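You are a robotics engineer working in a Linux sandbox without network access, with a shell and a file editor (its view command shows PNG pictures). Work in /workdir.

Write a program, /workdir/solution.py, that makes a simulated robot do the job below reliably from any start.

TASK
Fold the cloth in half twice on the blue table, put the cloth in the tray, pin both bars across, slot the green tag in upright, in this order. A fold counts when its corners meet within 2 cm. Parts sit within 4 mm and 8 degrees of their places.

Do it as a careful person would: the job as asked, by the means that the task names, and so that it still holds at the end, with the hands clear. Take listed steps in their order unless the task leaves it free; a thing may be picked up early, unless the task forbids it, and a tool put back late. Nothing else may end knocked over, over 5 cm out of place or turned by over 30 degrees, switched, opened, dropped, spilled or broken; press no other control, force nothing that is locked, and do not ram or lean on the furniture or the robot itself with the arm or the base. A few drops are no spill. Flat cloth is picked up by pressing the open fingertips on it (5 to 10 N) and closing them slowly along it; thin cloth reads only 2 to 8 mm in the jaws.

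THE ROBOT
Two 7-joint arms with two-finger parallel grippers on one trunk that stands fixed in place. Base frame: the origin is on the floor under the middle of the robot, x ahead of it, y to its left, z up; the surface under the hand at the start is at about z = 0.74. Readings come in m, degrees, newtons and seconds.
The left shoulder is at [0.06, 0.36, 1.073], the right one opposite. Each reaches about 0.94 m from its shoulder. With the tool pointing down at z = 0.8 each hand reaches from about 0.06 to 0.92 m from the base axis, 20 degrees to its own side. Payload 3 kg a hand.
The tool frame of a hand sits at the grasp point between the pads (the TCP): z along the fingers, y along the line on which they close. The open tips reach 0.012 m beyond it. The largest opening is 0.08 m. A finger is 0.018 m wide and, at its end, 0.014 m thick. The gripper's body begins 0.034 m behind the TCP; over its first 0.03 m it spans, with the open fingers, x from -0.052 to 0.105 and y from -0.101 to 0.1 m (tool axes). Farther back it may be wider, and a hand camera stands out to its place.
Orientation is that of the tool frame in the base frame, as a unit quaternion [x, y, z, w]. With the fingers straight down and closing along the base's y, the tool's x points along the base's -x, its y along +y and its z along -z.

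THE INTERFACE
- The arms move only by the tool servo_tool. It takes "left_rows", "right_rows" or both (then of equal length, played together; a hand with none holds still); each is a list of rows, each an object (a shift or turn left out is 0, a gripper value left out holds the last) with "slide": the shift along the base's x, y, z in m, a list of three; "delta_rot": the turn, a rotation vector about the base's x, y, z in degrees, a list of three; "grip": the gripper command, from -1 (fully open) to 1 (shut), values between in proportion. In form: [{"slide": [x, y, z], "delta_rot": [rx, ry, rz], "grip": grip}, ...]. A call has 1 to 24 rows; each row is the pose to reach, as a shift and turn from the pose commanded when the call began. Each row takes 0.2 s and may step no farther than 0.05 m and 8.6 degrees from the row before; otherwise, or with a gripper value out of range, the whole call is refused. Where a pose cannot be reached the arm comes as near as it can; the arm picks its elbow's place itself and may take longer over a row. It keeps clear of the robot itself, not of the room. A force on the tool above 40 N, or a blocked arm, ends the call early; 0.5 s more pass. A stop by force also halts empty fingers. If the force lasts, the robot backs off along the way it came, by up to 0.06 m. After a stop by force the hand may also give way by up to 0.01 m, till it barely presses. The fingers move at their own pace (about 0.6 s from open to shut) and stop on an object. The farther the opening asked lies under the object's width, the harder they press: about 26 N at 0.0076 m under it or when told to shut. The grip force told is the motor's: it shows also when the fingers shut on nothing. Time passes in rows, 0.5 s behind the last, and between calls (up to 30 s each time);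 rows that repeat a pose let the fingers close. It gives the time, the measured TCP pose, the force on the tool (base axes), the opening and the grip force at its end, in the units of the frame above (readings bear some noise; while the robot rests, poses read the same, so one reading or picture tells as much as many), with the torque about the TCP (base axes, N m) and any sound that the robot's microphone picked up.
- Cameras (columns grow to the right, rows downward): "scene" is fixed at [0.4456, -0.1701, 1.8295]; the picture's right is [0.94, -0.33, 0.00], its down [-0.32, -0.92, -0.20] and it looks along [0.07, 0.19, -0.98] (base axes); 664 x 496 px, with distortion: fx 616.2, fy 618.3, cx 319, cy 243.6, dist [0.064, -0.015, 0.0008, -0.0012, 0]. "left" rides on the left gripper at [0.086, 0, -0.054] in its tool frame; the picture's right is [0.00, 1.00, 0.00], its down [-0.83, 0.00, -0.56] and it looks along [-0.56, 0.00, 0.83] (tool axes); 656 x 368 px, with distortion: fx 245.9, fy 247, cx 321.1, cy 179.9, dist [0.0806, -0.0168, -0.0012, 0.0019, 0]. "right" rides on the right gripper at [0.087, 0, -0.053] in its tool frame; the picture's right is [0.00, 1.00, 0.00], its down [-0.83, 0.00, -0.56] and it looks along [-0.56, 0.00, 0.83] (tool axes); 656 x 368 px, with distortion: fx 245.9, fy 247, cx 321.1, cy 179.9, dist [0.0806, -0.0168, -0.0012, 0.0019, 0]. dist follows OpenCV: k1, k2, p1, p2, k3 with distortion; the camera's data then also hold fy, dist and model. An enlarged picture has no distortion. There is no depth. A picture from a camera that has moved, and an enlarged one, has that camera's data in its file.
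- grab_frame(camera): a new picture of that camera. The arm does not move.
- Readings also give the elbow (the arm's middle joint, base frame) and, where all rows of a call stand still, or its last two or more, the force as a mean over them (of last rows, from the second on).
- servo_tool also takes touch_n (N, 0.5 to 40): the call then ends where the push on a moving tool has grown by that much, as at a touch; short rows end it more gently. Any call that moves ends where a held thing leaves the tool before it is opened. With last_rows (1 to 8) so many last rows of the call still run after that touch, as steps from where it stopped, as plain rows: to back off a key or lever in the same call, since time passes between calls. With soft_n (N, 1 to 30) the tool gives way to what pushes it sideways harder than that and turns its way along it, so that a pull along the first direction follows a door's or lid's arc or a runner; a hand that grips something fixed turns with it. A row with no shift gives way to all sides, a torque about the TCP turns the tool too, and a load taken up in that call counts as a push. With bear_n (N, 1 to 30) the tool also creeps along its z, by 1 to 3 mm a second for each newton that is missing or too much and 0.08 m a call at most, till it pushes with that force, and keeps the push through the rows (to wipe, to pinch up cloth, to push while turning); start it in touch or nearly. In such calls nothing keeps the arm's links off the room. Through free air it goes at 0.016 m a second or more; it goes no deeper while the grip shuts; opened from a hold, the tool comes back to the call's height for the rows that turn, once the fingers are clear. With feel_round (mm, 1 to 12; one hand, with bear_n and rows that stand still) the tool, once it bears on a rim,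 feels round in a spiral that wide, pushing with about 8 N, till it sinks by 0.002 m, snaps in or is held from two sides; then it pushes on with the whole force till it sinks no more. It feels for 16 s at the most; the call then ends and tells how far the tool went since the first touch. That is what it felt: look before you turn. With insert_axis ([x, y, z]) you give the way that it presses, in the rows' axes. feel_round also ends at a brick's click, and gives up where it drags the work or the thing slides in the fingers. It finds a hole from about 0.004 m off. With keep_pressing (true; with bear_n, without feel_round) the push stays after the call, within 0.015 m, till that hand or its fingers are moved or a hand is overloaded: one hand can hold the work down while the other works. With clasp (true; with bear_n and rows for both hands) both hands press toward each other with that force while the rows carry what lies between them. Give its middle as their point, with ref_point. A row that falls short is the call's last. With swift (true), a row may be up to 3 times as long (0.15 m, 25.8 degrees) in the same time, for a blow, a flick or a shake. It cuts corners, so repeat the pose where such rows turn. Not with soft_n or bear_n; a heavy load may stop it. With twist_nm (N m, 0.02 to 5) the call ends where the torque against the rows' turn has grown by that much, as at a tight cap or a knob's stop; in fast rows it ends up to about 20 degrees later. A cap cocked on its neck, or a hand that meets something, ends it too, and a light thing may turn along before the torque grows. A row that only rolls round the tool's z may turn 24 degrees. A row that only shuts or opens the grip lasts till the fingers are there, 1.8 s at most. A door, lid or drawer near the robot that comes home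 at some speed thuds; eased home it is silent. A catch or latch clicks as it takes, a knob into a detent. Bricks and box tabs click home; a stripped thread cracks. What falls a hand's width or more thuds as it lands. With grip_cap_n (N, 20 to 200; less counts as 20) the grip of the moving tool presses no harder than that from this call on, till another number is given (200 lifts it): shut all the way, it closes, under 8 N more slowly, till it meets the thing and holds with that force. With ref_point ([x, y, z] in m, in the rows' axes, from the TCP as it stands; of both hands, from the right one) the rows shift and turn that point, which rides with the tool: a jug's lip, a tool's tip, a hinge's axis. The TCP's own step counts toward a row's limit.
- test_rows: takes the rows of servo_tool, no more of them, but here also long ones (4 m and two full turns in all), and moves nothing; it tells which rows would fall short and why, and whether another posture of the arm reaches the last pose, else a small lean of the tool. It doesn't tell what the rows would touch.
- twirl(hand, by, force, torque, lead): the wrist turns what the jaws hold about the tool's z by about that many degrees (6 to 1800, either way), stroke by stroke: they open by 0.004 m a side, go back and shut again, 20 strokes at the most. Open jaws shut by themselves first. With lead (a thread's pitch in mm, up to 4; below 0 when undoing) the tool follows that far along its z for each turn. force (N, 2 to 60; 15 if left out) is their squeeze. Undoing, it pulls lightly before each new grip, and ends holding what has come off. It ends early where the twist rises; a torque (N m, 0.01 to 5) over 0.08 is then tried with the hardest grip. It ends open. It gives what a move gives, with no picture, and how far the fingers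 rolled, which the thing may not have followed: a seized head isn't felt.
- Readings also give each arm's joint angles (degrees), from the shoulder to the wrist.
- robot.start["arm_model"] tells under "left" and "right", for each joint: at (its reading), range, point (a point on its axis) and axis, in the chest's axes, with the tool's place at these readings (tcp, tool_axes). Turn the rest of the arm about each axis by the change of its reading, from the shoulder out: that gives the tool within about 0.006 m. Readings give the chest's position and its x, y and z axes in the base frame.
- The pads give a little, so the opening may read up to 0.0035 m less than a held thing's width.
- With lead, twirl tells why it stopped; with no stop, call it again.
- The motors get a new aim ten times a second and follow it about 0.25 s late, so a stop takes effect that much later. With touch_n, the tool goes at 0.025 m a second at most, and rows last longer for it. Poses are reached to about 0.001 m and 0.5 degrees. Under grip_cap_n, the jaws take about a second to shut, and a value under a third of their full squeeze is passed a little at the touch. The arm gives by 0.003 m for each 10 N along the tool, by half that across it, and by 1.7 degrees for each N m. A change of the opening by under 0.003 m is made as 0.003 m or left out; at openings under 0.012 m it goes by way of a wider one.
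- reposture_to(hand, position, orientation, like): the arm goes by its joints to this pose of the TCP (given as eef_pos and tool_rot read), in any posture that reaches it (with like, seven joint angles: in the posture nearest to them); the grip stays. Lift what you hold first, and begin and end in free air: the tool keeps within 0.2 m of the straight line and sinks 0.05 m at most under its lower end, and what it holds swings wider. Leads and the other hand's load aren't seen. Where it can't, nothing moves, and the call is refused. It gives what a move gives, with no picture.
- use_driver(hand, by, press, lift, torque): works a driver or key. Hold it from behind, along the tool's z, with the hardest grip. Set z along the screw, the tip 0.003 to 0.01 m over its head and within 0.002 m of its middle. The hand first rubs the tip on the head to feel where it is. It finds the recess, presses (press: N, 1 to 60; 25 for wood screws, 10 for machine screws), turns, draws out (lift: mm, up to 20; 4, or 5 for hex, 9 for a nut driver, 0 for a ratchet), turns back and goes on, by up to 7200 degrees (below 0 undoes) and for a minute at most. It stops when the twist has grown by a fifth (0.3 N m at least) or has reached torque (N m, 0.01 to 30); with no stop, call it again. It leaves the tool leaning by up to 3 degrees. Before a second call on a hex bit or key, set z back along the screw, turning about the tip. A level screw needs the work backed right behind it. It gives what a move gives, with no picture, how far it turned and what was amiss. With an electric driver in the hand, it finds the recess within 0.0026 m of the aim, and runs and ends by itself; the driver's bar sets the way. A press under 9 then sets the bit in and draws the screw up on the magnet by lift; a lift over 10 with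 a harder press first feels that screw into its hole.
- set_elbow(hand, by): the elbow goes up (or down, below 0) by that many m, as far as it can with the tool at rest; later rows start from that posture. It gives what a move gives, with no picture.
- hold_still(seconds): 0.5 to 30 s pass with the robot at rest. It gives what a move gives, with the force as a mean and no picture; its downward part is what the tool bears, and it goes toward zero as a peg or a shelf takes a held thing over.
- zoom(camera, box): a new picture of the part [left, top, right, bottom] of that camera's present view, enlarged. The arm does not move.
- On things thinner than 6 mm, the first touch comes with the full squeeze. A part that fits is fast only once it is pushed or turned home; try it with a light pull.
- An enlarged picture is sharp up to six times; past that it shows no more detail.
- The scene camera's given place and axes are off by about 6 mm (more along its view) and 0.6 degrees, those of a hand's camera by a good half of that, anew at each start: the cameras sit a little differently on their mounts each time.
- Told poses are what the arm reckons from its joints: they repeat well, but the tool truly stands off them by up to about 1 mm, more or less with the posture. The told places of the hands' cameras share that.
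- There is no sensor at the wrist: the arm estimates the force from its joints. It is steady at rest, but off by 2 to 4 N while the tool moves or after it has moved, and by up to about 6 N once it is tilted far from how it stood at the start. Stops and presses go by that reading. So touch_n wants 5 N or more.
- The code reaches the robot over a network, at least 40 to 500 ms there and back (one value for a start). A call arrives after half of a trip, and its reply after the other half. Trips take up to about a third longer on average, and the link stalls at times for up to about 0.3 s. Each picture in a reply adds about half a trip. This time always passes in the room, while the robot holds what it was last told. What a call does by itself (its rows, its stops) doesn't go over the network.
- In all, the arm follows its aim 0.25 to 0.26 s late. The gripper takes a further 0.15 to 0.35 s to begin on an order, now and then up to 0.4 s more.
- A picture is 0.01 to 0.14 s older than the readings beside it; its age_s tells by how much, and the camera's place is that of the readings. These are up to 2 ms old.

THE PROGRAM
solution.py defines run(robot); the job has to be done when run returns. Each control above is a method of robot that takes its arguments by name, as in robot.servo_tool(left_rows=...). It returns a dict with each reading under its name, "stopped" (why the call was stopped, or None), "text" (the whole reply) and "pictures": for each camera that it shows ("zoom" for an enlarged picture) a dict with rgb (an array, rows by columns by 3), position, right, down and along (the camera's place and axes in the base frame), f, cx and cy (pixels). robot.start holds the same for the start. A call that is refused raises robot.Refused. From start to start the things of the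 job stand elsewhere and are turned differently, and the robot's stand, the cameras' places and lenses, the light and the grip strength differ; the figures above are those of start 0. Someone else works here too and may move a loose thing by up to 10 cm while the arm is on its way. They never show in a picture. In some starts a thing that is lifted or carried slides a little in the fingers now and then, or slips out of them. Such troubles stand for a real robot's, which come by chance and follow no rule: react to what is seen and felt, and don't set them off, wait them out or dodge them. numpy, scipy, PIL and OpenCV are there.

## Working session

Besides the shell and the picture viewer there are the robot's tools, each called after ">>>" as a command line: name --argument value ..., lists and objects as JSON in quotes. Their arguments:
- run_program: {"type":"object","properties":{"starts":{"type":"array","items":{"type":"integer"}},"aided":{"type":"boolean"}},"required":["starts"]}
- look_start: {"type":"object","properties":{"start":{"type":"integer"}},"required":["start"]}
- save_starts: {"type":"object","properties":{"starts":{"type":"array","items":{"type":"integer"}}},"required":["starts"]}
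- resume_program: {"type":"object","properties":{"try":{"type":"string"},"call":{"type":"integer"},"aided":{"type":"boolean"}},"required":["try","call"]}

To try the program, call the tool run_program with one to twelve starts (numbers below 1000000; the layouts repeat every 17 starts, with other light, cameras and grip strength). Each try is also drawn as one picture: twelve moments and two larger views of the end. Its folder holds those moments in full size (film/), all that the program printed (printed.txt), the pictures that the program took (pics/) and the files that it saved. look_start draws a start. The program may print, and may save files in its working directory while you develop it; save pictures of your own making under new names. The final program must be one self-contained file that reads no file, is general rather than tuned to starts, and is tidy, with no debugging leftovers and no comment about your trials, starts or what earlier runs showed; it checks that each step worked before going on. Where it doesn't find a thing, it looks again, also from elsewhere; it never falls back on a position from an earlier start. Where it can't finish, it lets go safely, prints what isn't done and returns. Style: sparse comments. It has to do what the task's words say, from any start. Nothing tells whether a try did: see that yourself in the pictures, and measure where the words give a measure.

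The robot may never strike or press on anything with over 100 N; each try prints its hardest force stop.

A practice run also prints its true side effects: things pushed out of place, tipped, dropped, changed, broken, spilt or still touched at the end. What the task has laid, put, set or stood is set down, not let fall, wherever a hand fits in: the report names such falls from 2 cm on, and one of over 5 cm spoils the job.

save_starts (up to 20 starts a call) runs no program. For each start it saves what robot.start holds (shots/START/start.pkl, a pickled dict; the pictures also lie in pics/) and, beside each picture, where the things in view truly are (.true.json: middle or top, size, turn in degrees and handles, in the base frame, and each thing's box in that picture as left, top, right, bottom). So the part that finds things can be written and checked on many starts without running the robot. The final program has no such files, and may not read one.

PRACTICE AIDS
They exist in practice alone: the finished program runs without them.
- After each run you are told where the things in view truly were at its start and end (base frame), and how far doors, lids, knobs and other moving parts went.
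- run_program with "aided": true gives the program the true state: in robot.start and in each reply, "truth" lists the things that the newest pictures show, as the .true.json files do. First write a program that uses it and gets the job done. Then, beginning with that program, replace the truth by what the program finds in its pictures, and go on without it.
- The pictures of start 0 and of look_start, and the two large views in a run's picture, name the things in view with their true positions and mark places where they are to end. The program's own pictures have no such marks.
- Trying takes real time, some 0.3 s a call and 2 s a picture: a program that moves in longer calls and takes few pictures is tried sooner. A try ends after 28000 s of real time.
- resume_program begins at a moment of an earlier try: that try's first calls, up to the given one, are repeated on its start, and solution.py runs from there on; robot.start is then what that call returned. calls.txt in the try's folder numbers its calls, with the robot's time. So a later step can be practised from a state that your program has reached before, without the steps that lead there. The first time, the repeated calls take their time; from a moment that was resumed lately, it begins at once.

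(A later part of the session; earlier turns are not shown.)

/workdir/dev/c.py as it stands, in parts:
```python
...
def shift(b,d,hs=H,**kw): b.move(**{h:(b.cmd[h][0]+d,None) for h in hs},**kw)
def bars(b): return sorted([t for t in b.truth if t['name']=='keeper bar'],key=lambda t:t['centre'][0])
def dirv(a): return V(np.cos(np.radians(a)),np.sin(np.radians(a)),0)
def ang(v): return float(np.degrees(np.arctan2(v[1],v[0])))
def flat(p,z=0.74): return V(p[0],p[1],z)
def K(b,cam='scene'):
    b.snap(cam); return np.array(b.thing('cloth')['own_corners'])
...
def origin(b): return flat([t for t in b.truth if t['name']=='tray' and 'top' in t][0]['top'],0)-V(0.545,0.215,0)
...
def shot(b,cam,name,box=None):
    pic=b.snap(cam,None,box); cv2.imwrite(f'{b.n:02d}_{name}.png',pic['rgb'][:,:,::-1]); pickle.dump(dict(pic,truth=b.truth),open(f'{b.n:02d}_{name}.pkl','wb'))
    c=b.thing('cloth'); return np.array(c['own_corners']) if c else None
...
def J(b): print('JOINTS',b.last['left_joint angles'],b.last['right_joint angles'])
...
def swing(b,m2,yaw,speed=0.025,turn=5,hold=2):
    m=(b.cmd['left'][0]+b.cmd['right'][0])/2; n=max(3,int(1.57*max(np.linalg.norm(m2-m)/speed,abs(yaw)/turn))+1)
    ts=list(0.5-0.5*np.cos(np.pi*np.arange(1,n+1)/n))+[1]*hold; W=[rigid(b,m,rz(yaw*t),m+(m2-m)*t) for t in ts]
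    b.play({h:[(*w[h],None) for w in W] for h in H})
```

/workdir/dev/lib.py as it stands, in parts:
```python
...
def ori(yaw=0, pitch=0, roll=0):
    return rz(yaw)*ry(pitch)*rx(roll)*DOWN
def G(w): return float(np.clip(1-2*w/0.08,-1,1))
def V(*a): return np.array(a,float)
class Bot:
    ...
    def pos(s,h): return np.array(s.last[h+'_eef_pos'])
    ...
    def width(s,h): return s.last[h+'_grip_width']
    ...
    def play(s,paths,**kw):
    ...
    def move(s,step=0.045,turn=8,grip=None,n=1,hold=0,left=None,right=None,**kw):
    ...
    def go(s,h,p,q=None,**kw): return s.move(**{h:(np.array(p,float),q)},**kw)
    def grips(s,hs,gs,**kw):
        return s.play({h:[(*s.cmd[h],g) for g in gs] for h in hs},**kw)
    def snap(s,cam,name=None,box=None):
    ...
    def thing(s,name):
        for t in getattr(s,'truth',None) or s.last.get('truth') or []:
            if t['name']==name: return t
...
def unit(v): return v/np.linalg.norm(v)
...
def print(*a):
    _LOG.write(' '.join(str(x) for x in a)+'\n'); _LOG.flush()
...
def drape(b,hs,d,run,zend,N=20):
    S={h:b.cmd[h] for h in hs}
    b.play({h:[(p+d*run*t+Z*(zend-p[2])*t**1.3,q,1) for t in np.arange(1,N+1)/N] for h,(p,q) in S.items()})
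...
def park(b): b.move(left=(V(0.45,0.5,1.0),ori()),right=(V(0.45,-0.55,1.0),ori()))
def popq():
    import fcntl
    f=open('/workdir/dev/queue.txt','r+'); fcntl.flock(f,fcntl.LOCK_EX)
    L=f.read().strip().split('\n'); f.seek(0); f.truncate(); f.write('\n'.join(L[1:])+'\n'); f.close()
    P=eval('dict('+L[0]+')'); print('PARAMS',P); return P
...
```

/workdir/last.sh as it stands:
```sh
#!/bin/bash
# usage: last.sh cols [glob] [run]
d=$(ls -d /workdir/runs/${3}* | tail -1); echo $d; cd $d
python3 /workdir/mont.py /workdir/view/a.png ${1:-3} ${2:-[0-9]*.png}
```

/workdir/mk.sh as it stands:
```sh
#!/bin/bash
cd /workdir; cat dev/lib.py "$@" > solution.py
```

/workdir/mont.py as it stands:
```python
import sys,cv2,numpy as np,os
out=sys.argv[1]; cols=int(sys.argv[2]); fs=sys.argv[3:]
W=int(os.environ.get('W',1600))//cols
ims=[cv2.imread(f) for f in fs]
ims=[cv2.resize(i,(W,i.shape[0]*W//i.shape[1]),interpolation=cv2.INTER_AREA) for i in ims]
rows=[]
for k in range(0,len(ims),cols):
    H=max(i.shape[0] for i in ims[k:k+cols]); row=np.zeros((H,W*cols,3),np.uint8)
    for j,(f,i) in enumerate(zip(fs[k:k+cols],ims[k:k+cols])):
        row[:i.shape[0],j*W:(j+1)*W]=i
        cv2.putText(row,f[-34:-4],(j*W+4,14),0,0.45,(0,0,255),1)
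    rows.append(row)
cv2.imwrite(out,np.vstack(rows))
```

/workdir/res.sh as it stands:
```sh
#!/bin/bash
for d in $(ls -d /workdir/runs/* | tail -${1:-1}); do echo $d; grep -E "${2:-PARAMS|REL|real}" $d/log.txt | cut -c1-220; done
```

```bash
cd /workdir && cat > dev/e32.py <<'EOF'
def gap(k): return max(np.linalg.norm(k[i]-k[j]) for i in range(4) for j in range(i))*1000
def W(b): return 'w %.1f %.1f'%(b.width('left')*1000,b.width('right')*1000)
def mid(b): return (b.cmd['left'][0]+b.cmd['right'][0])/2
def KK(b):
    for cam in ('right','left','scene'):
        b.snap(cam); c=b.thing('cloth')
        if c: return np.array(c['own_corners'])
def rep1(b,name,hang=False):
    k=KK(b); u=-EX; A=np.array([u if not hang else Z,EY]).T*1000
    print('REL %6s'%name,'L',((k[0]-k[3])@A).round(),'R',((k[1]-k[2])@A).round(),'mean',(k.mean(0)*1000).round(),'top',b.thing('cloth')['top_z'],W(b)); return k
def say(b,name,hang=False,pic=None):
    if pic: shot(b,pic,name)
    k=KK(b); l,r=b.pos('left'),b.pos('right'); u=unit(flat(l-r,0)); v=np.cross(Z,u)
    A=(k-(l+r)/2)@np.array([u,v,Z]).T*1000; C=A[:,0]; L=-A[:,2] if hang else np.abs(A[:,1]); f=lambda x,s: float(np.dot(x,s))/2
    print('REL %6s'%name,'splay %3.0f a %3.0f t %3.0f | delta %3.0f e %3.0f s %3.0f | u %.0f len %.0f'%(f(C,[1,-1,-1,1]),f(C,[1,1,-1,-1]),f(C,[1,-1,1,-1]),f(L,[1,-1,-1,1]),f(L,[-1,-1,1,1]),f(L,[1,-1,1,-1]),C.mean(),L.mean()),'flare %.0f'%f(A[:,1],[1,-1,-1,1]) if hang else 'GAP %.0f'%gap(k),W(b),'top',b.thing('cloth')['top_z']); return k
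def path(b,pts,step=0.012,hs=H):
    m=mid(b); pts=np.array([m]+[V(x,m[1],z) for x,z in pts]); s=np.r_[0,np.cumsum(np.linalg.norm(np.diff(pts,axis=0),axis=1))]
    n=int(np.ceil(s[-1]/step)); P=[V(*[np.interp(t,s,pts[:,i]) for i in range(3)]) for t in np.arange(1,n+1)/n*s[-1]]
    b.play({h:[(b.cmd[h][0]+p-m,b.cmd[h][1],None) for p in P] for h in hs})
def fold1(b,g,O):
    k=K(b); c=k*V(1,1,0)+Z*0.74; w0=0.04; n=8
    L=(c[0]+c[3])/2; Rr=(c[1]+c[2])/2; ey=unit(L-Rr); yaw=ang(ey)-90; ex=dirv(yaw); i=g('in1',0.03)
    T={'left':(L-ey*i+ex*g('oL',0),ori(yaw-90,5)),'right':(Rr+ey*i+ex*g('oR',0),ori(yaw+90,5))}
    b.move(**{h:(p+Z*0.15,q) for h,(p,q) in T.items()},grip=G(w0))
    b.move(**{h:(p+Z*0.022,q) for h,(p,q) in T.items()},step=0.03)
    for h in T: b.go(h,b.cmd[h][0]-V(0,0,0.014),step=0.002,touch_n=5)
    b.play({h:[(*b.cmd[h],G(w0))]*3+[(*b.cmd[h],G(w0*max(0,1-(i+1)/n))) for i in range(n+2)] for h in T},bear_n=5,grip_cap_n=40)
    shift(b,Z*0.13,step=0.012)
    swing(b,O+V(0.69,-0.13,0.88),-yaw,speed=0.02,turn=3); rep1(b,'hang1',True)
    drape(b,H,-EX,0.15,0.76); T=dict(b.cmd)
    b.grips(H,[G(0.04)]*2); shift(b,Z*0.1,step=0.025); rep1(b,'fold1'); shot(b,'right','fold1')
    return T
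def take(b,h,p,q):
    b.go(h,flat(p,0.85),q,grip=G(0.05)); b.go(h,flat(p,0.7545),step=0.025); b.grips([h],[1],grip_cap_n=200)
def setrod(b,g,O):
    b.move(left=(O+V(0.5,0.2,0.95),None)); h='right'
    for _ in range(3):
        b.go(h,O+V(0.66,-0.2,0.95),ori(90),grip=G(0.05)); b.snap(h)
        t=min(bars(b),key=lambda t:t['centre'][0]); yaw=t['yaw']%180
        take(b,h,V(*t['centre']),ori(yaw)); b.go(h,b.cmd[h][0]+Z*0.05,step=0.02)
        e=O+V(g('xr',0.405),-0.13,0.7545)
        if not b.last['stopped']: b.go(h,e+Z*0.05,ori(0),step=0.03)
        if b.width(h)>0.015: break
        print('REL slipped'); b.go(h,b.cmd[h][0]+Z*0.05)
    b.go(h,e+Z*0.0005,step=0.015); b.grips([h],[G(0.05)]); b.go(h,e+Z*0.1); b.snap(h)
    t=min(bars(b),key=lambda t:t['centre'][0]); print('REL rod',t['centre'],t['yaw']); return V(*t['centre']),t['yaw']
def relay(b,g,O,T,rod):
    T={h:(flat(p+EX*g('ox',0.005),g('zt',0.7555)),q) for h,(p,q) in T.items()}
    b.move(**{h:(p+Z*0.08,q) for h,(p,q) in T.items()},grip=G(0.05)); k=KK(b)
    b.move(**{h:(p,q) for h,(p,q) in T.items()},step=0.02)
    b.grips(H,[G(0.05*(1-i/6)) for i in range(7)],grip_cap_n=40); rep1(b,'tube'); shot(b,'right','tube')
    b.play({h:[(p+EX*0.10*t+Z*0.125*(1-(1-t)**1.3),q,1) for t in np.arange(1,13)/12] for h,(p,q) in b.cmd.items()})
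    y=rod[1]+g('dy',0)+mid(b)[1]-k[:,1].mean()
    swing(b,V(O[0]+0.515,y,0.885),g('dyaw',0),speed=0.02); rep1(b,'hang1',True)
    drape(b,H,-EX,0.15,0.762)
    b.grips(H,[G(0.04)]*2); shift(b,Z*0.1,step=0.025); k=rep1(b,'over'); shot(b,'right','over'); return k
def rodfold(b,g,O,rod,yaw):
    u=dirv((yaw+90)%180-90); yaw=ang(u)
    T={'left':(flat(rod+u*0.11,0.7545),ori(yaw-180)),'right':(flat(rod-u*0.10,0.7545),ori(yaw))}
    b.move(left=(flat(rod+u*0.11+EY*0.1,0.9),ori(yaw-130)),right=(T['right'][0]+Z*0.12,T['right'][1]),grip=G(0.045))
    b.move(**{h:(p+Z*0.08,q) for h,(p,q) in T.items()}); b.move(**T,step=0.02); b.grips(H,[1],grip_cap_n=200); say(b,'held'); J(b)
    shift(b,Z*0.19,step=0.012,hold=2); say(b,'hang',True,'right')
    e=O[0]+0.36
    swing(b,V(e-0.05,O[1]-0.08,0.945),90-yaw); J(b)
    path(b,[(e-0.05,0.86),(e+0.02,0.83),(e+0.08,0.79),(e+0.14,0.77),(e+0.21,0.762)]); say(b,'table',pic='right')
    if not g('tray',1): return
    path(b,[(e+0.17,0.84),(e+0.11,0.91),(e+0.06,0.95),(e+0.05,0.985)],0.016)
    swing(b,V(e+0.01,O[1]+0.215,0.985),0); say(b,'hang2',True)
    path(b,[(e+0.01,0.935),(e+0.07,0.91),(e+0.12,0.87),(e+0.17,0.82),(e+0.21,0.80),(e+0.26,0.794)]); say(b,'tray',pic='right')
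    b.grips(['left'],[G(0.05)]); b.go('left',b.cmd['left'][0]+V(-0.02,0,0.1))
    b.go('right',b.cmd['right'][0]-EY*0.21,step=0.012); b.go('left',O+V(0.53,0.3,0.93)); shot(b,'left','out')
    k=KK(b); print('REL out',((k-k.mean(0))*1000).round().tolist(),b.thing('cloth')['centre'],b.thing('cloth')['top_z'],'GAP %.0f'%gap(k))
def run(robot):
    b=Bot(robot); P=popq(); g=P.get
    park(b); b.snap('scene'); O=origin(b)
    T=fold1(b,g,O); rod,yaw=setrod(b,g,O); relay(b,g,O,T,rod); rodfold(b,g,O,rod,yaw)
EOF
./mk.sh dev/c.py dev/e32.py
printf "tray=1\ntray=1\n" > dev/queue.txt
```

```text
(no output)
```

>>> run_program --starts '[0,2]' --aided true

```text
start 0: the program ran to its end; ended at 136 s after 69 calls; force stops 1, the hardest at 50 N; side effects: ks bar is still touched; picture: runs/051_start0/film.png
truly, at the start (base frame, m): cloth middle [0.53, -0.129, 0.741], its own corners [[0.395, 0.058, 0.741], [0.396, -0.302, 0.742], [0.656, -0.311, 0.741], [0.655, 0.049, 0.741]], 100% lying open; blue table top [0.649, 0.315, 0.74], turned -90.0 degrees; tray top [0.545, 0.215, 0.744], turned -90.0 degrees; keeper bar middle [0.703, -0.179, 0.748], turned -86.0 degrees; keeper bar middle [0.805, -0.166, 0.748], turned -99.0 degrees; green tag middle [0.705, 0.03, 0.78], turned -90.0 degrees; tray middle [0.539, 0.215, 0.767], turned -90.0 degrees; leaflet middle [0.843, 0.325, 0.873], turned -90.0 degrees; swatch pad middle [0.6, 0.415, 0.752], turned -180.0 degrees; binding roll middle [0.46, 0.415, 0.756], turned 90.0 degrees; red tag middle [0.765, 0.03, 0.78], turned -90.0 degrees; brown mailer right inner wall middle [0.52, 0.514, 0.741], turned to 0.0 degrees (shut 90.0, open 0.0); brown mailer right wall top middle [0.52, 0.545, 0.741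], turned to 0.0 degrees (shut 90.0, open 0.0); brown mailer right back ear middle [0.612, 0.582, 0.741], turned to 0.0 degrees (shut 90.0, open 0.0); brown mailer right outer wall middle [0.52, 0.578, 0.741], turned to 0.0 degrees (shut 90.0, open 0.0)
truly, at the end (base frame, m): cloth middle [0.572, 0.22, 0.722], its own corners [[0.547, 0.27, 0.644], [0.586, 0.263, 0.645], [0.587, 0.279, 0.626], [0.531, 0.288, 0.658]], 15% lying open; blue table top [0.649, 0.315, 0.74], turned -90.0 degrees; tray top [0.556, 0.216, 0.744], turned -92.0 degrees; keeper bar middle [0.577, 0.0, 0.793], turned -90.0 degrees; keeper bar middle [0.805, -0.166, 0.748], turned -99.0 degrees; green tag middle [0.705, 0.03, 0.78], turned -90.0 degrees; tray middle [0.55, 0.216, 0.767], turned -92.0 degrees; binding roll middle [0.46, 0.415, 0.756], turned 90.0 degrees; swatch pad middle [0.6, 0.415, 0.752], turned -180.0 degrees; red tag middle [0.765, 0.03, 0.78], turned -90.0 degrees; label roll middle [0.89, -0.055, 0.76], turned 90.0 degrees; leaflet middle [0.843, 0.325, 0.873], turned -90.0 degrees; label roll middle [0.898, -0.13, 0.76], turned 90.0 degrees; label roll middle [0.89, -0.205, 0.76], turned 90.0 degrees; label roll middle [0.898, -0.28, 0.76], turned 90.0 degrees
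truly, parts that move: brown mailer right inner wall turns from 90 (shut) to 0 (open) degrees: 0 at the start, 0 to 0 on the way, 0 at the end; brown mailer right wall top turns from 90 (shut) to 0 (open) degrees: 0 at the start, 0 to 0 on the way, 0 at the end; brown mailer right back ear turns from 90 (shut) to 0 (open) degrees: 0 at the start, 0 to 0 on the way, 0 at the end; brown mailer right outer wall turns from 90 (shut) to 0 (open) degrees: 0 at the start, 0 to 0 on the way, 0 at the end; brown mailer back wall turns from 90 (shut) to 0 (open) degrees: -0 at the start, -0 to -0 on the way, -0 at the end; brown mailer right lid wing turns from 90 (shut) to 0 (open) degrees: 0 at the start, 0 to 0 on the way, 0 at the end; brown mailer right front ear turns from 90 (shut) to 0 (open) degrees: -0 at the start, -0 to -0 on the way, -0 at the end; brown mailer front wall turns from 90 (shut) to 0 (open) degrees: 0 at the start, 0 to 0 on the way, 0 at the end

start 2: the program ran to its end; ended at 153 s after 69 calls; force stops 0; side effects: ks bar is still touched; picture: runs/051_start2/film.png
truly, at the start (base frame, m): cloth middle [0.58, -0.229, 0.741], its own corners [[0.445, -0.042, 0.741], [0.446, -0.402, 0.742], [0.706, -0.411, 0.741], [0.705, -0.051, 0.741]], 100% lying open; blue table top [0.699, 0.215, 0.74], turned -90.0 degrees; tray top [0.595, 0.115, 0.744], turned -90.0 degrees; keeper bar middle [0.741, -0.248, 0.748], turned -88.0 degrees; keeper bar middle [0.829, -0.295, 0.748], turned 100.0 degrees; green tag middle [0.755, -0.07, 0.78], turned -90.0 degrees; brown mailer front wall middle [0.477, 0.61, 0.741], turned to 0.0 degrees (shut 90.0, open 0.0); brown mailer right front ear middle [0.478, 0.482, 0.741], turned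 to -0.0 degrees (shut 90.0, open 0.0); brown mailer middle [0.57, 0.61, 0.741], turned -90.0 degrees; brown mailer left front ear middle [0.478, 0.739, 0.741], turned to -0.0 degrees (shut 90.0, open 0.0); brown mailer right outer wall middle [0.57, 0.478, 0.741], turned to 0.0 degrees (shut 90.0, open 0.0); brown mailer right wall top middle [0.57, 0.445, 0.741], turned to 0.0 degrees (shut 90.0, open 0.0); brown mailer left outer wall middle [0.57, 0.743, 0.741], turned to 0.0 degrees (shut 90.0, open 0.0); brown mailer right inner wall middle [0.57, 0.414, 0.741], turned to 0.0 degrees (shut 90.0, open 0.0); brown mailer back wall middle [0.663, 0.61, 0.741], turned to -0.0 degrees (shut 90.0, open 0.0); brown mailer left wall top middle [0.57, 0.775, 0.741], turned to 0.0 degrees (shut 90.0, open 0.0)
truly, at the end (base frame, m): cloth middle [0.623, 0.115, 0.721], its own corners [[0.587, 0.177, 0.637], [0.632, 0.169, 0.642], [0.633, 0.177, 0.643], [0.585, 0.16, 0.647]], 15% lying open; blue table top [0.699, 0.215, 0.74], turned -90.0 degrees; tray top [0.646, 0.123, 0.744], turned -89.0 degrees; keeper bar middle [0.671, -0.098, 0.785], turned -90.0 degrees; keeper bar middle [0.829, -0.295, 0.748], turned 100.0 degrees; green tag middle [0.755, -0.07, 0.78], turned -90.0 degrees; red tag middle [0.815, -0.07, 0.78], turned -90.0 degrees; tray middle [0.64, 0.122, 0.768], turned -89.0 degrees; binding roll middle [0.51, 0.315, 0.756], turned 90.0 degrees; swatch pad middle [0.65, 0.315, 0.752], turned -180.0 degrees; label roll middle [0.94, -0.155, 0.76], turned 90.0 degrees; label roll middle [0.948, -0.23, 0.76], turned 90.0 degrees; label roll middle [0.94, -0.305, 0.76], turned 90.0 degrees; leaflet middle [0.893, 0.225, 0.873], turned -90.0 degrees; label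 roll middle [0.948, -0.38, 0.76], turned 90.0 degrees
truly, parts that move: brown mailer front wall turns from 90 (shut) to 0 (open) degrees: 0 at the start, 0 to 0 on the way, 0 at the end; brown mailer right front ear turns from 90 (shut) to 0 (open) degrees: -0 at the start, -0 to -0 on the way, -0 at the end; brown mailer left front ear turns from 90 (shut) to 0 (open) degrees: -0 at the start, -0 to -0 on the way, -0 at the end; brown mailer right outer wall turns from 90 (shut) to 0 (open) degrees: 0 at the start, 0 to 0 on the way, 0 at the end; brown mailer right wall top turns from 90 (shut) to 0 (open) degrees: 0 at the start, 0 to 0 on the way, 0 at the end; brown mailer left outer wall turns from 90 (shut) to 0 (open) degrees: 0 at the start, 0 to 0 on the way, 0 at the end; brown mailer right inner wall turns from 90 (shut) to 0 (open) degrees: 0 at the start, 0 to 0 on the way, 0 at the end; brown mailer back wall turns from 90 (shut) to 0 (open) degrees: -0 at the start, -0 to -0 on the way, -0 at the end
```

```bash
cd /workdir; ./res.sh 2 'REL|>>|stopped in.*(limit|left the|block)' && ./last.sh 4 '[0-9]*.png' 051_start0
```

```text
/workdir/runs/051_start0
REL  hang1 L [-3. 11.] R [-2.  9.] mean [ 688. -130.  753.] top 0.881 w 2.5 2.3
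REL  fold1 L [-2.  9.] R [ 2. 10.] mean [ 656. -132.  742.] top 0.757 w 40.5 40.3
REL rod [0.406, -0.131, 0.748] 180.0
t=64.2 l p=[0.5442 0.0198 0.7552] c=[0.5442 0.0198 0.7552] F=[-0.7 -0.2  1.9] w=0.012 gf=0.1 | r p=[ 0.5438 -0.2795  0.7542] c=[ 0.5438 -0.2795  0.7542] F=[-1.5  0.1 -1.1] w=0.0125 gf=0.1 stopped in row 6 (left hand): th
REL   tube L [-2. 11.] R [ 1. 10.] mean [ 647. -133.  742.] top 0.758 w 12.0 12.5
REL  hang1 L [-2. 13.] R [-3. 11.] mean [ 519. -128.  760.] top 0.888 w 2.5 2.3
REL   over L [ 2. 11.] R [ 3. 13.] mean [ 476. -129.  741.] top 0.768 w 39.5 40.3
REL   held splay   1 a  -2 t   0 | delta   5 e   1 s  12 | u 64 len 176 GAP 364 w 21.9 21.7 top 0.768
REL   hang splay   8 a  -9 t   1 | delta  -4 e  -6 s  12 | u 64 len 161 flare 49 w 21.9 21.7 top 0.954
REL  table splay  10 a -10 t   2 | delta  22 e  -3 s  11 | u 66 len 148 GAP 35 w 21.9 21.7 top 0.775
REL  hang2 splay   4 a  -9 t  -1 | delta -17 e  -4 s  13 | u 64 len 160 flare 44 w 21.9 21.7 top 0.997
t=126.5 l p=[0.5755 0.3209 0.8018] c=[0.5755 0.3209 0.8018] F=[-2.1  3.1  0.7] w=0.0219 gf=26.5 | r p=[0.5727 0.1113 0.8013] c=[0.5727 0.1113 0.8013] F=[-8.5 -1.7  3.7] w=0.0217 gf=26.5 stopped in row 4 (left hand): the 
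REL   tray splay   8 a -16 t  -0 | delta  24 e   9 s  -8 | u 59 len 23 GAP 63 w 21.9 21.7 top 0.814
REL out [[-16.0, -5.0, 1.0], [23.0, -12.0, 2.0], [24.0, 4.0, -17.0], [-32.0, 13.0, 15.0]] [0.572, 0.22, 0.722] 0.796 GAP 65
/workdir/runs/051_start2
   >> ['left hand out of reach, approached as far as the arm can: row 11 (row 11: the arm is stretched; short by 0.006 m and 0.0 degrees)']
REL  hang1 L [-2. 12.] R [-1. 10.] mean [ 729. -230.  754.] top 0.882 w 2.5 2.5
REL  fold1 L [0. 9.] R [ 3. 10.] mean [ 687. -226.  742.] top 0.756 w 39.8 39.6
REL rod [0.455, -0.23, 0.749] 180.0
REL   tube L [-23.   3.] R [ 4. 11.] mean [ 687. -221.  742.] top 0.76 w 2.7 2.2
REL  hang1 L [-20.  18.] R [-4.  7.] mean [ 562. -227.  766.] top 0.888 w 2.7 2.2
REL   over L [-19.   9.] R [ 1. 12.] mean [ 522. -224.  742.] top 0.769 w 39.8 40.4
REL   held splay -15 a   9 t  10 | delta  10 e   1 s  11 | u 62 len 175 GAP 361 w 21.9 21.7 top 0.769
REL   hang splay  -2 a  -2 t   8 | delta  -2 e  -4 s   9 | u 59 len 162 flare 35 w 21.7 21.7 top 0.955
REL  table splay  -1 a  -3 t   8 | delta  11 e   3 s  -4 | u 60 len 20 GAP 45 w 21.7 21.7 top 0.772
REL  hang2 splay  -2 a  -2 t   8 | delta  -2 e  -4 s   9 | u 60 len 163 flare 39 w 21.7 21.7 top 0.995
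REL   tray splay  -5 a   5 t  12 | delta  47 e   1 s  -3 | u 55 len 50 GAP 52 w 21.7 21.7 top 0.801
REL out [[-22.0, 6.0, -5.0], [23.0, -2.0, -0.0], [24.0, 6.0, 1.0], [-24.0, -11.0, 5.0]] [0.623, 0.115, 0.721] 0.78 GAP 51
/workdir/runs/051_start0
```

View /workdir/view/a.png

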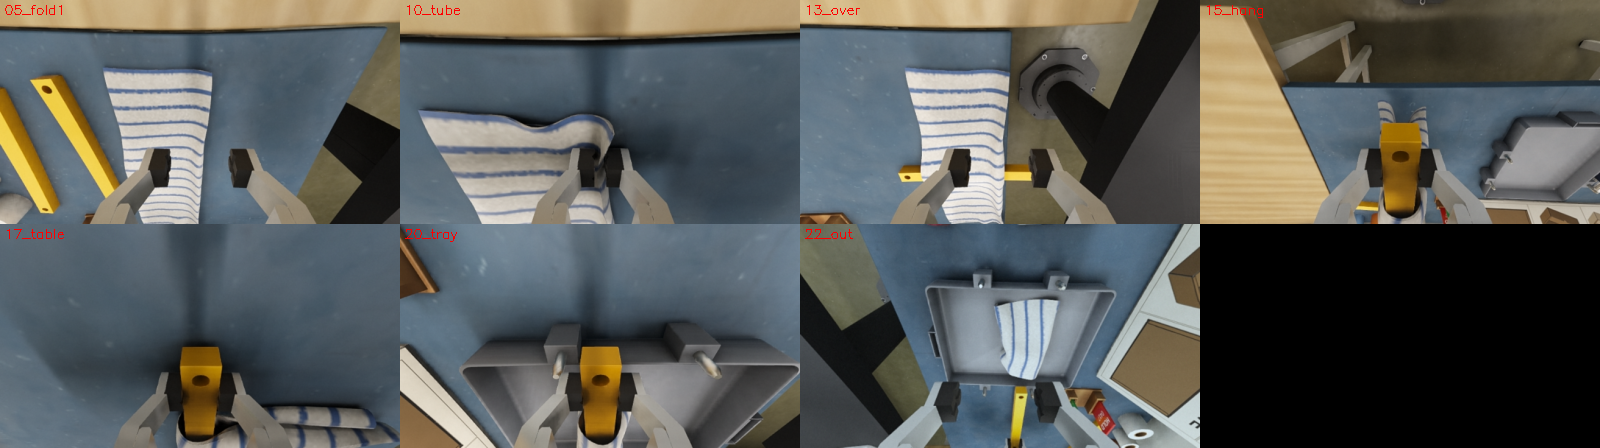

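```bash
cd /workdir && grep -nE "^t=|REL" runs/051_start0/log.txt | tail -16 | cut -c1-200; ls runs/051_start0/film runs/051_start2/film | tr '\n' ' '; python3 mont.py view/a.png 3 runs/051_start0/15_hang.png runs/051_start2/17_table.png runs/051_start2/2?_out.png $(ls runs/051_start0/film/* | tail -3)
```

```text
45:t=99.4 l p=[0.3294 0.0209 0.944 ] c=[0.329  0.0207 0.945 ] F=[ 1.4  2.3 -1. ] w=0.0219 gf=26.4 | r p=[ 0.3052 -0.1882  0.9447] c=[ 0.3054 -0.188   0.945 ] F=[-3.1 -2.6  0.7] w=0.0217 gf=26.1 
46:t=101.5 l p=[0.3109 0.0252 0.9444] c=[0.31  0.025 0.945] F=[ 1.3  2.8 -0.7] w=0.0219 gf=25.9 | r p=[ 0.3101 -0.1855  0.9446] c=[ 0.31  -0.185  0.945] F=[-1.3 -3.5  0. ] w=0.0217 gf=25.5 
48:t=107.0 l p=[0.4884 0.0245 0.7734] c=[0.4882 0.025  0.7739] F=[ 2.1  1.  -2.1] w=0.0219 gf=25.9 | r p=[ 0.488  -0.1854  0.7738] c=[ 0.4882 -0.185   0.7739] F=[-1.8 -0.3  2.1] w=0.0217 gf=25.8 
49:t=109.2 l p=[0.5697 0.0247 0.7617] c=[0.57  0.025 0.762] F=[ 2.  -1.1 -2.6] w=0.0219 gf=26.0 | r p=[ 0.5695 -0.1847  0.7619] c=[ 0.57  -0.185  0.762] F=[-0.8  2.6  1.7] w=0.0217 gf=26.9 
50:REL  table splay  10 a -10 t   2 | delta  22 e  -3 s  11 | u 66 len 148 GAP 35 w 21.9 21.7 top 0.775
51:t=114.3 l p=[0.4103 0.0242 0.9856] c=[0.41  0.025 0.985] F=[-0.1  1.8 -1. ] w=0.0219 gf=25.9 | r p=[ 0.4106 -0.1858  0.9842] c=[ 0.41  -0.185  0.985] F=[ 0.3 -2.6 -1.6] w=0.0217 gf=26.0 
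52:t=119.2 l p=[0.3707 0.32   0.9853] c=[0.37  0.32  0.985] F=[-0.2  0.5  0.1] w=0.0219 gf=26.2 | r p=[0.3705 0.1097 0.984 ] c=[0.37  0.11  0.985] F=[-0.8 -1.5 -2.3] w=0.0217 gf=26.3 
53:REL  hang2 splay   4 a  -9 t  -1 | delta -17 e  -4 s  13 | u 64 len 160 flare 44 w 21.9 21.7 top 0.997
54:t=125.1 l p=[0.5628 0.3197 0.804 ] c=[0.5619 0.32   0.8041] F=[ 1.   0.4 -1.1] w=0.0219 gf=25.9 | r p=[0.5619 0.1101 0.8039] c=[0.5619 0.11   0.8041] F=[-2.3 -0.7  0. ] w=0.0217 gf=25.5 
55:t=126.5 l p=[0.5755 0.3209 0.8018] c=[0.5755 0.3209 0.8018] F=[-2.1  3.1  0.7] w=0.0219 gf=26.5 | r p=[0.5727 0.1113 0.8013] c=[0.5727 0.1113 0.8013] F=[-8.5 -1.7  3.7] w=0.0217 gf=26.5 stopped in 
56:REL   tray splay   8 a -16 t  -0 | delta  24 e   9 s  -8 | u 59 len 23 GAP 63 w 21.9 21.7 top 0.814
57:t=128.9 l p=[0.5702 0.3205 0.8018] c=[0.5755 0.3209 0.8018] F=[-18.6   1.5   6.4] w=0.0464 gf=0.1 
58:t=130.2 l p=[0.5564 0.3206 0.9003] c=[0.5555 0.3209 0.9018] F=[ 0.9  0.9 -1.5] w=0.05 gf=0.1 
59:t=134.6 r p=[ 0.5757 -0.0987  0.7995] c=[ 0.5727 -0.0987  0.8013] F=[-0.3  0.6 -0.7] w=0.0217 gf=26.0 
60:t=135.6 l p=[0.5311 0.2999 0.9277] c=[0.53 0.3  0.93] F=[ 0.  -0.1 -1.5] w=0.05 gf=0.0 
61:REL out [[-16.0, -5.0, 1.0], [23.0, -12.0, 2.0], [24.0, 4.0, -17.0], [-32.0, 13.0, 15.0]] [0.572, 0.22, 0.722] 0.796 GAP 65
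runs/051_start0/film: 00_0s.png 01_3s.png 02_18s.png 03_29s.png 04_42s.png 05_54s.png 06_71s.png 07_84s.png 08_94s.png 09_107s.png 10_125s.png 11_136s.png  runs/051_start2/film: 00_0s.png 01_3s.png 02_22s.png 03_40s.png 04_52s.png 05_65s.png 06_78s.png 07_92s.png 08_104s.png 09_126s.png 10_145s.png 11_153s.png 
```

View /workdir/view/a.png

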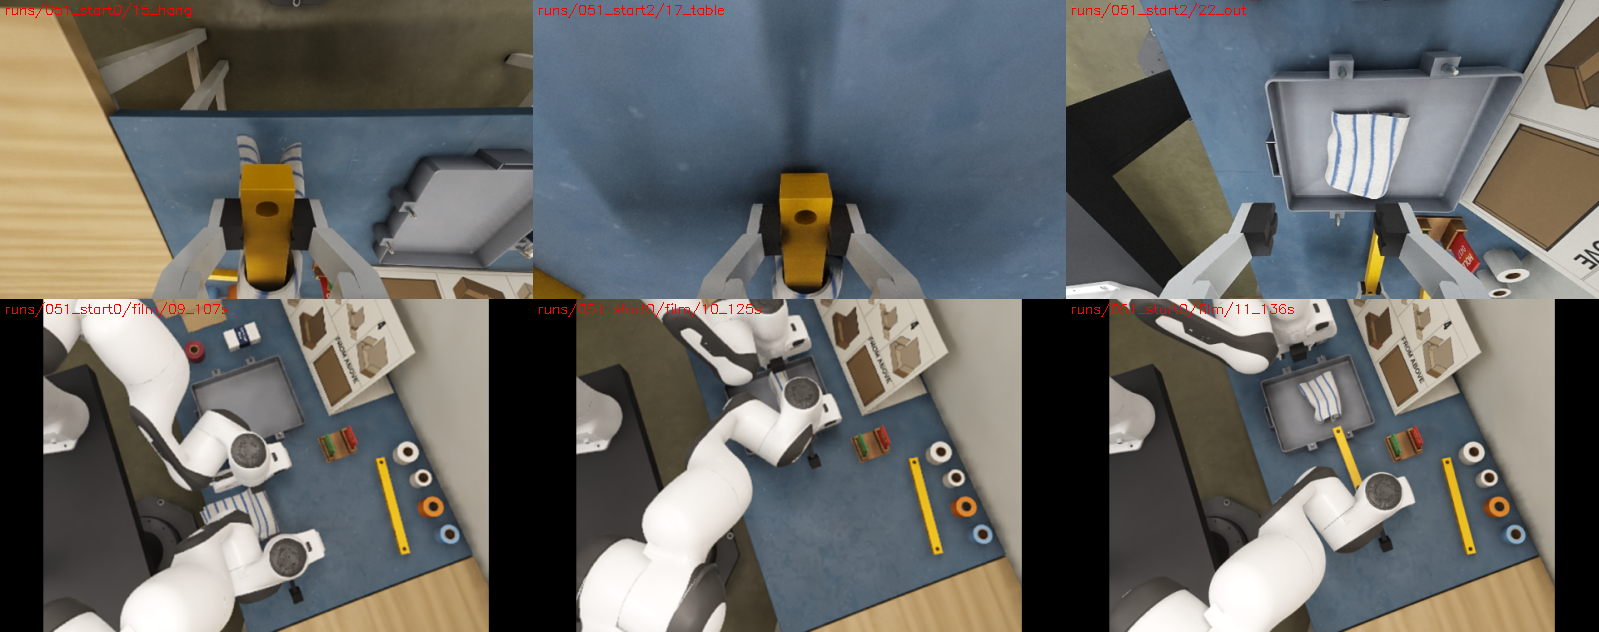

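```bash
cd /workdir && cut -c1-100 runs/051_start0/calls.txt | sed -n 8,50p
```

```text
8 17.6 s servo_tool
9 20.5 s servo_tool
10 24.2 s servo_tool
11 24.4 s grab_frame
12 29.4 s servo_tool
13 30.9 s servo_tool
14 32.5 s servo_tool
15 32.7 s grab_frame
16 33.0 s grab_frame
17 34.9 s servo_tool
18 36.6 s servo_tool
19 36.8 s grab_frame
20 38.3 s servo_tool
21 39.8 s servo_tool
22 41.5 s servo_tool
23 42.9 s servo_tool
24 46.2 s servo_tool
25 47.8 s servo_tool
26 49.1 s servo_tool
27 50.5 s servo_tool
28 50.7 s grab_frame
29 53.9 s servo_tool
30 54.1 s grab_frame
31 55.8 s servo_tool
32 64.2 s servo_tool
33 64.4 s grab_frame
34 64.7 s grab_frame
35 67.9 s servo_tool
36 71.3 s servo_tool
37 71.5 s grab_frame
38 76.3 s servo_tool
39 78.0 s servo_tool
40 79.6 s servo_tool
41 79.9 s grab_frame
42 80.3 s grab_frame
43 83.5 s servo_tool
44 85.7 s servo_tool
45 87.2 s servo_tool
46 88.5 s servo_tool
47 88.8 s grab_frame
48 93.2 s servo_tool
49 93.4 s grab_frame
50 93.8 s grab_frame
```

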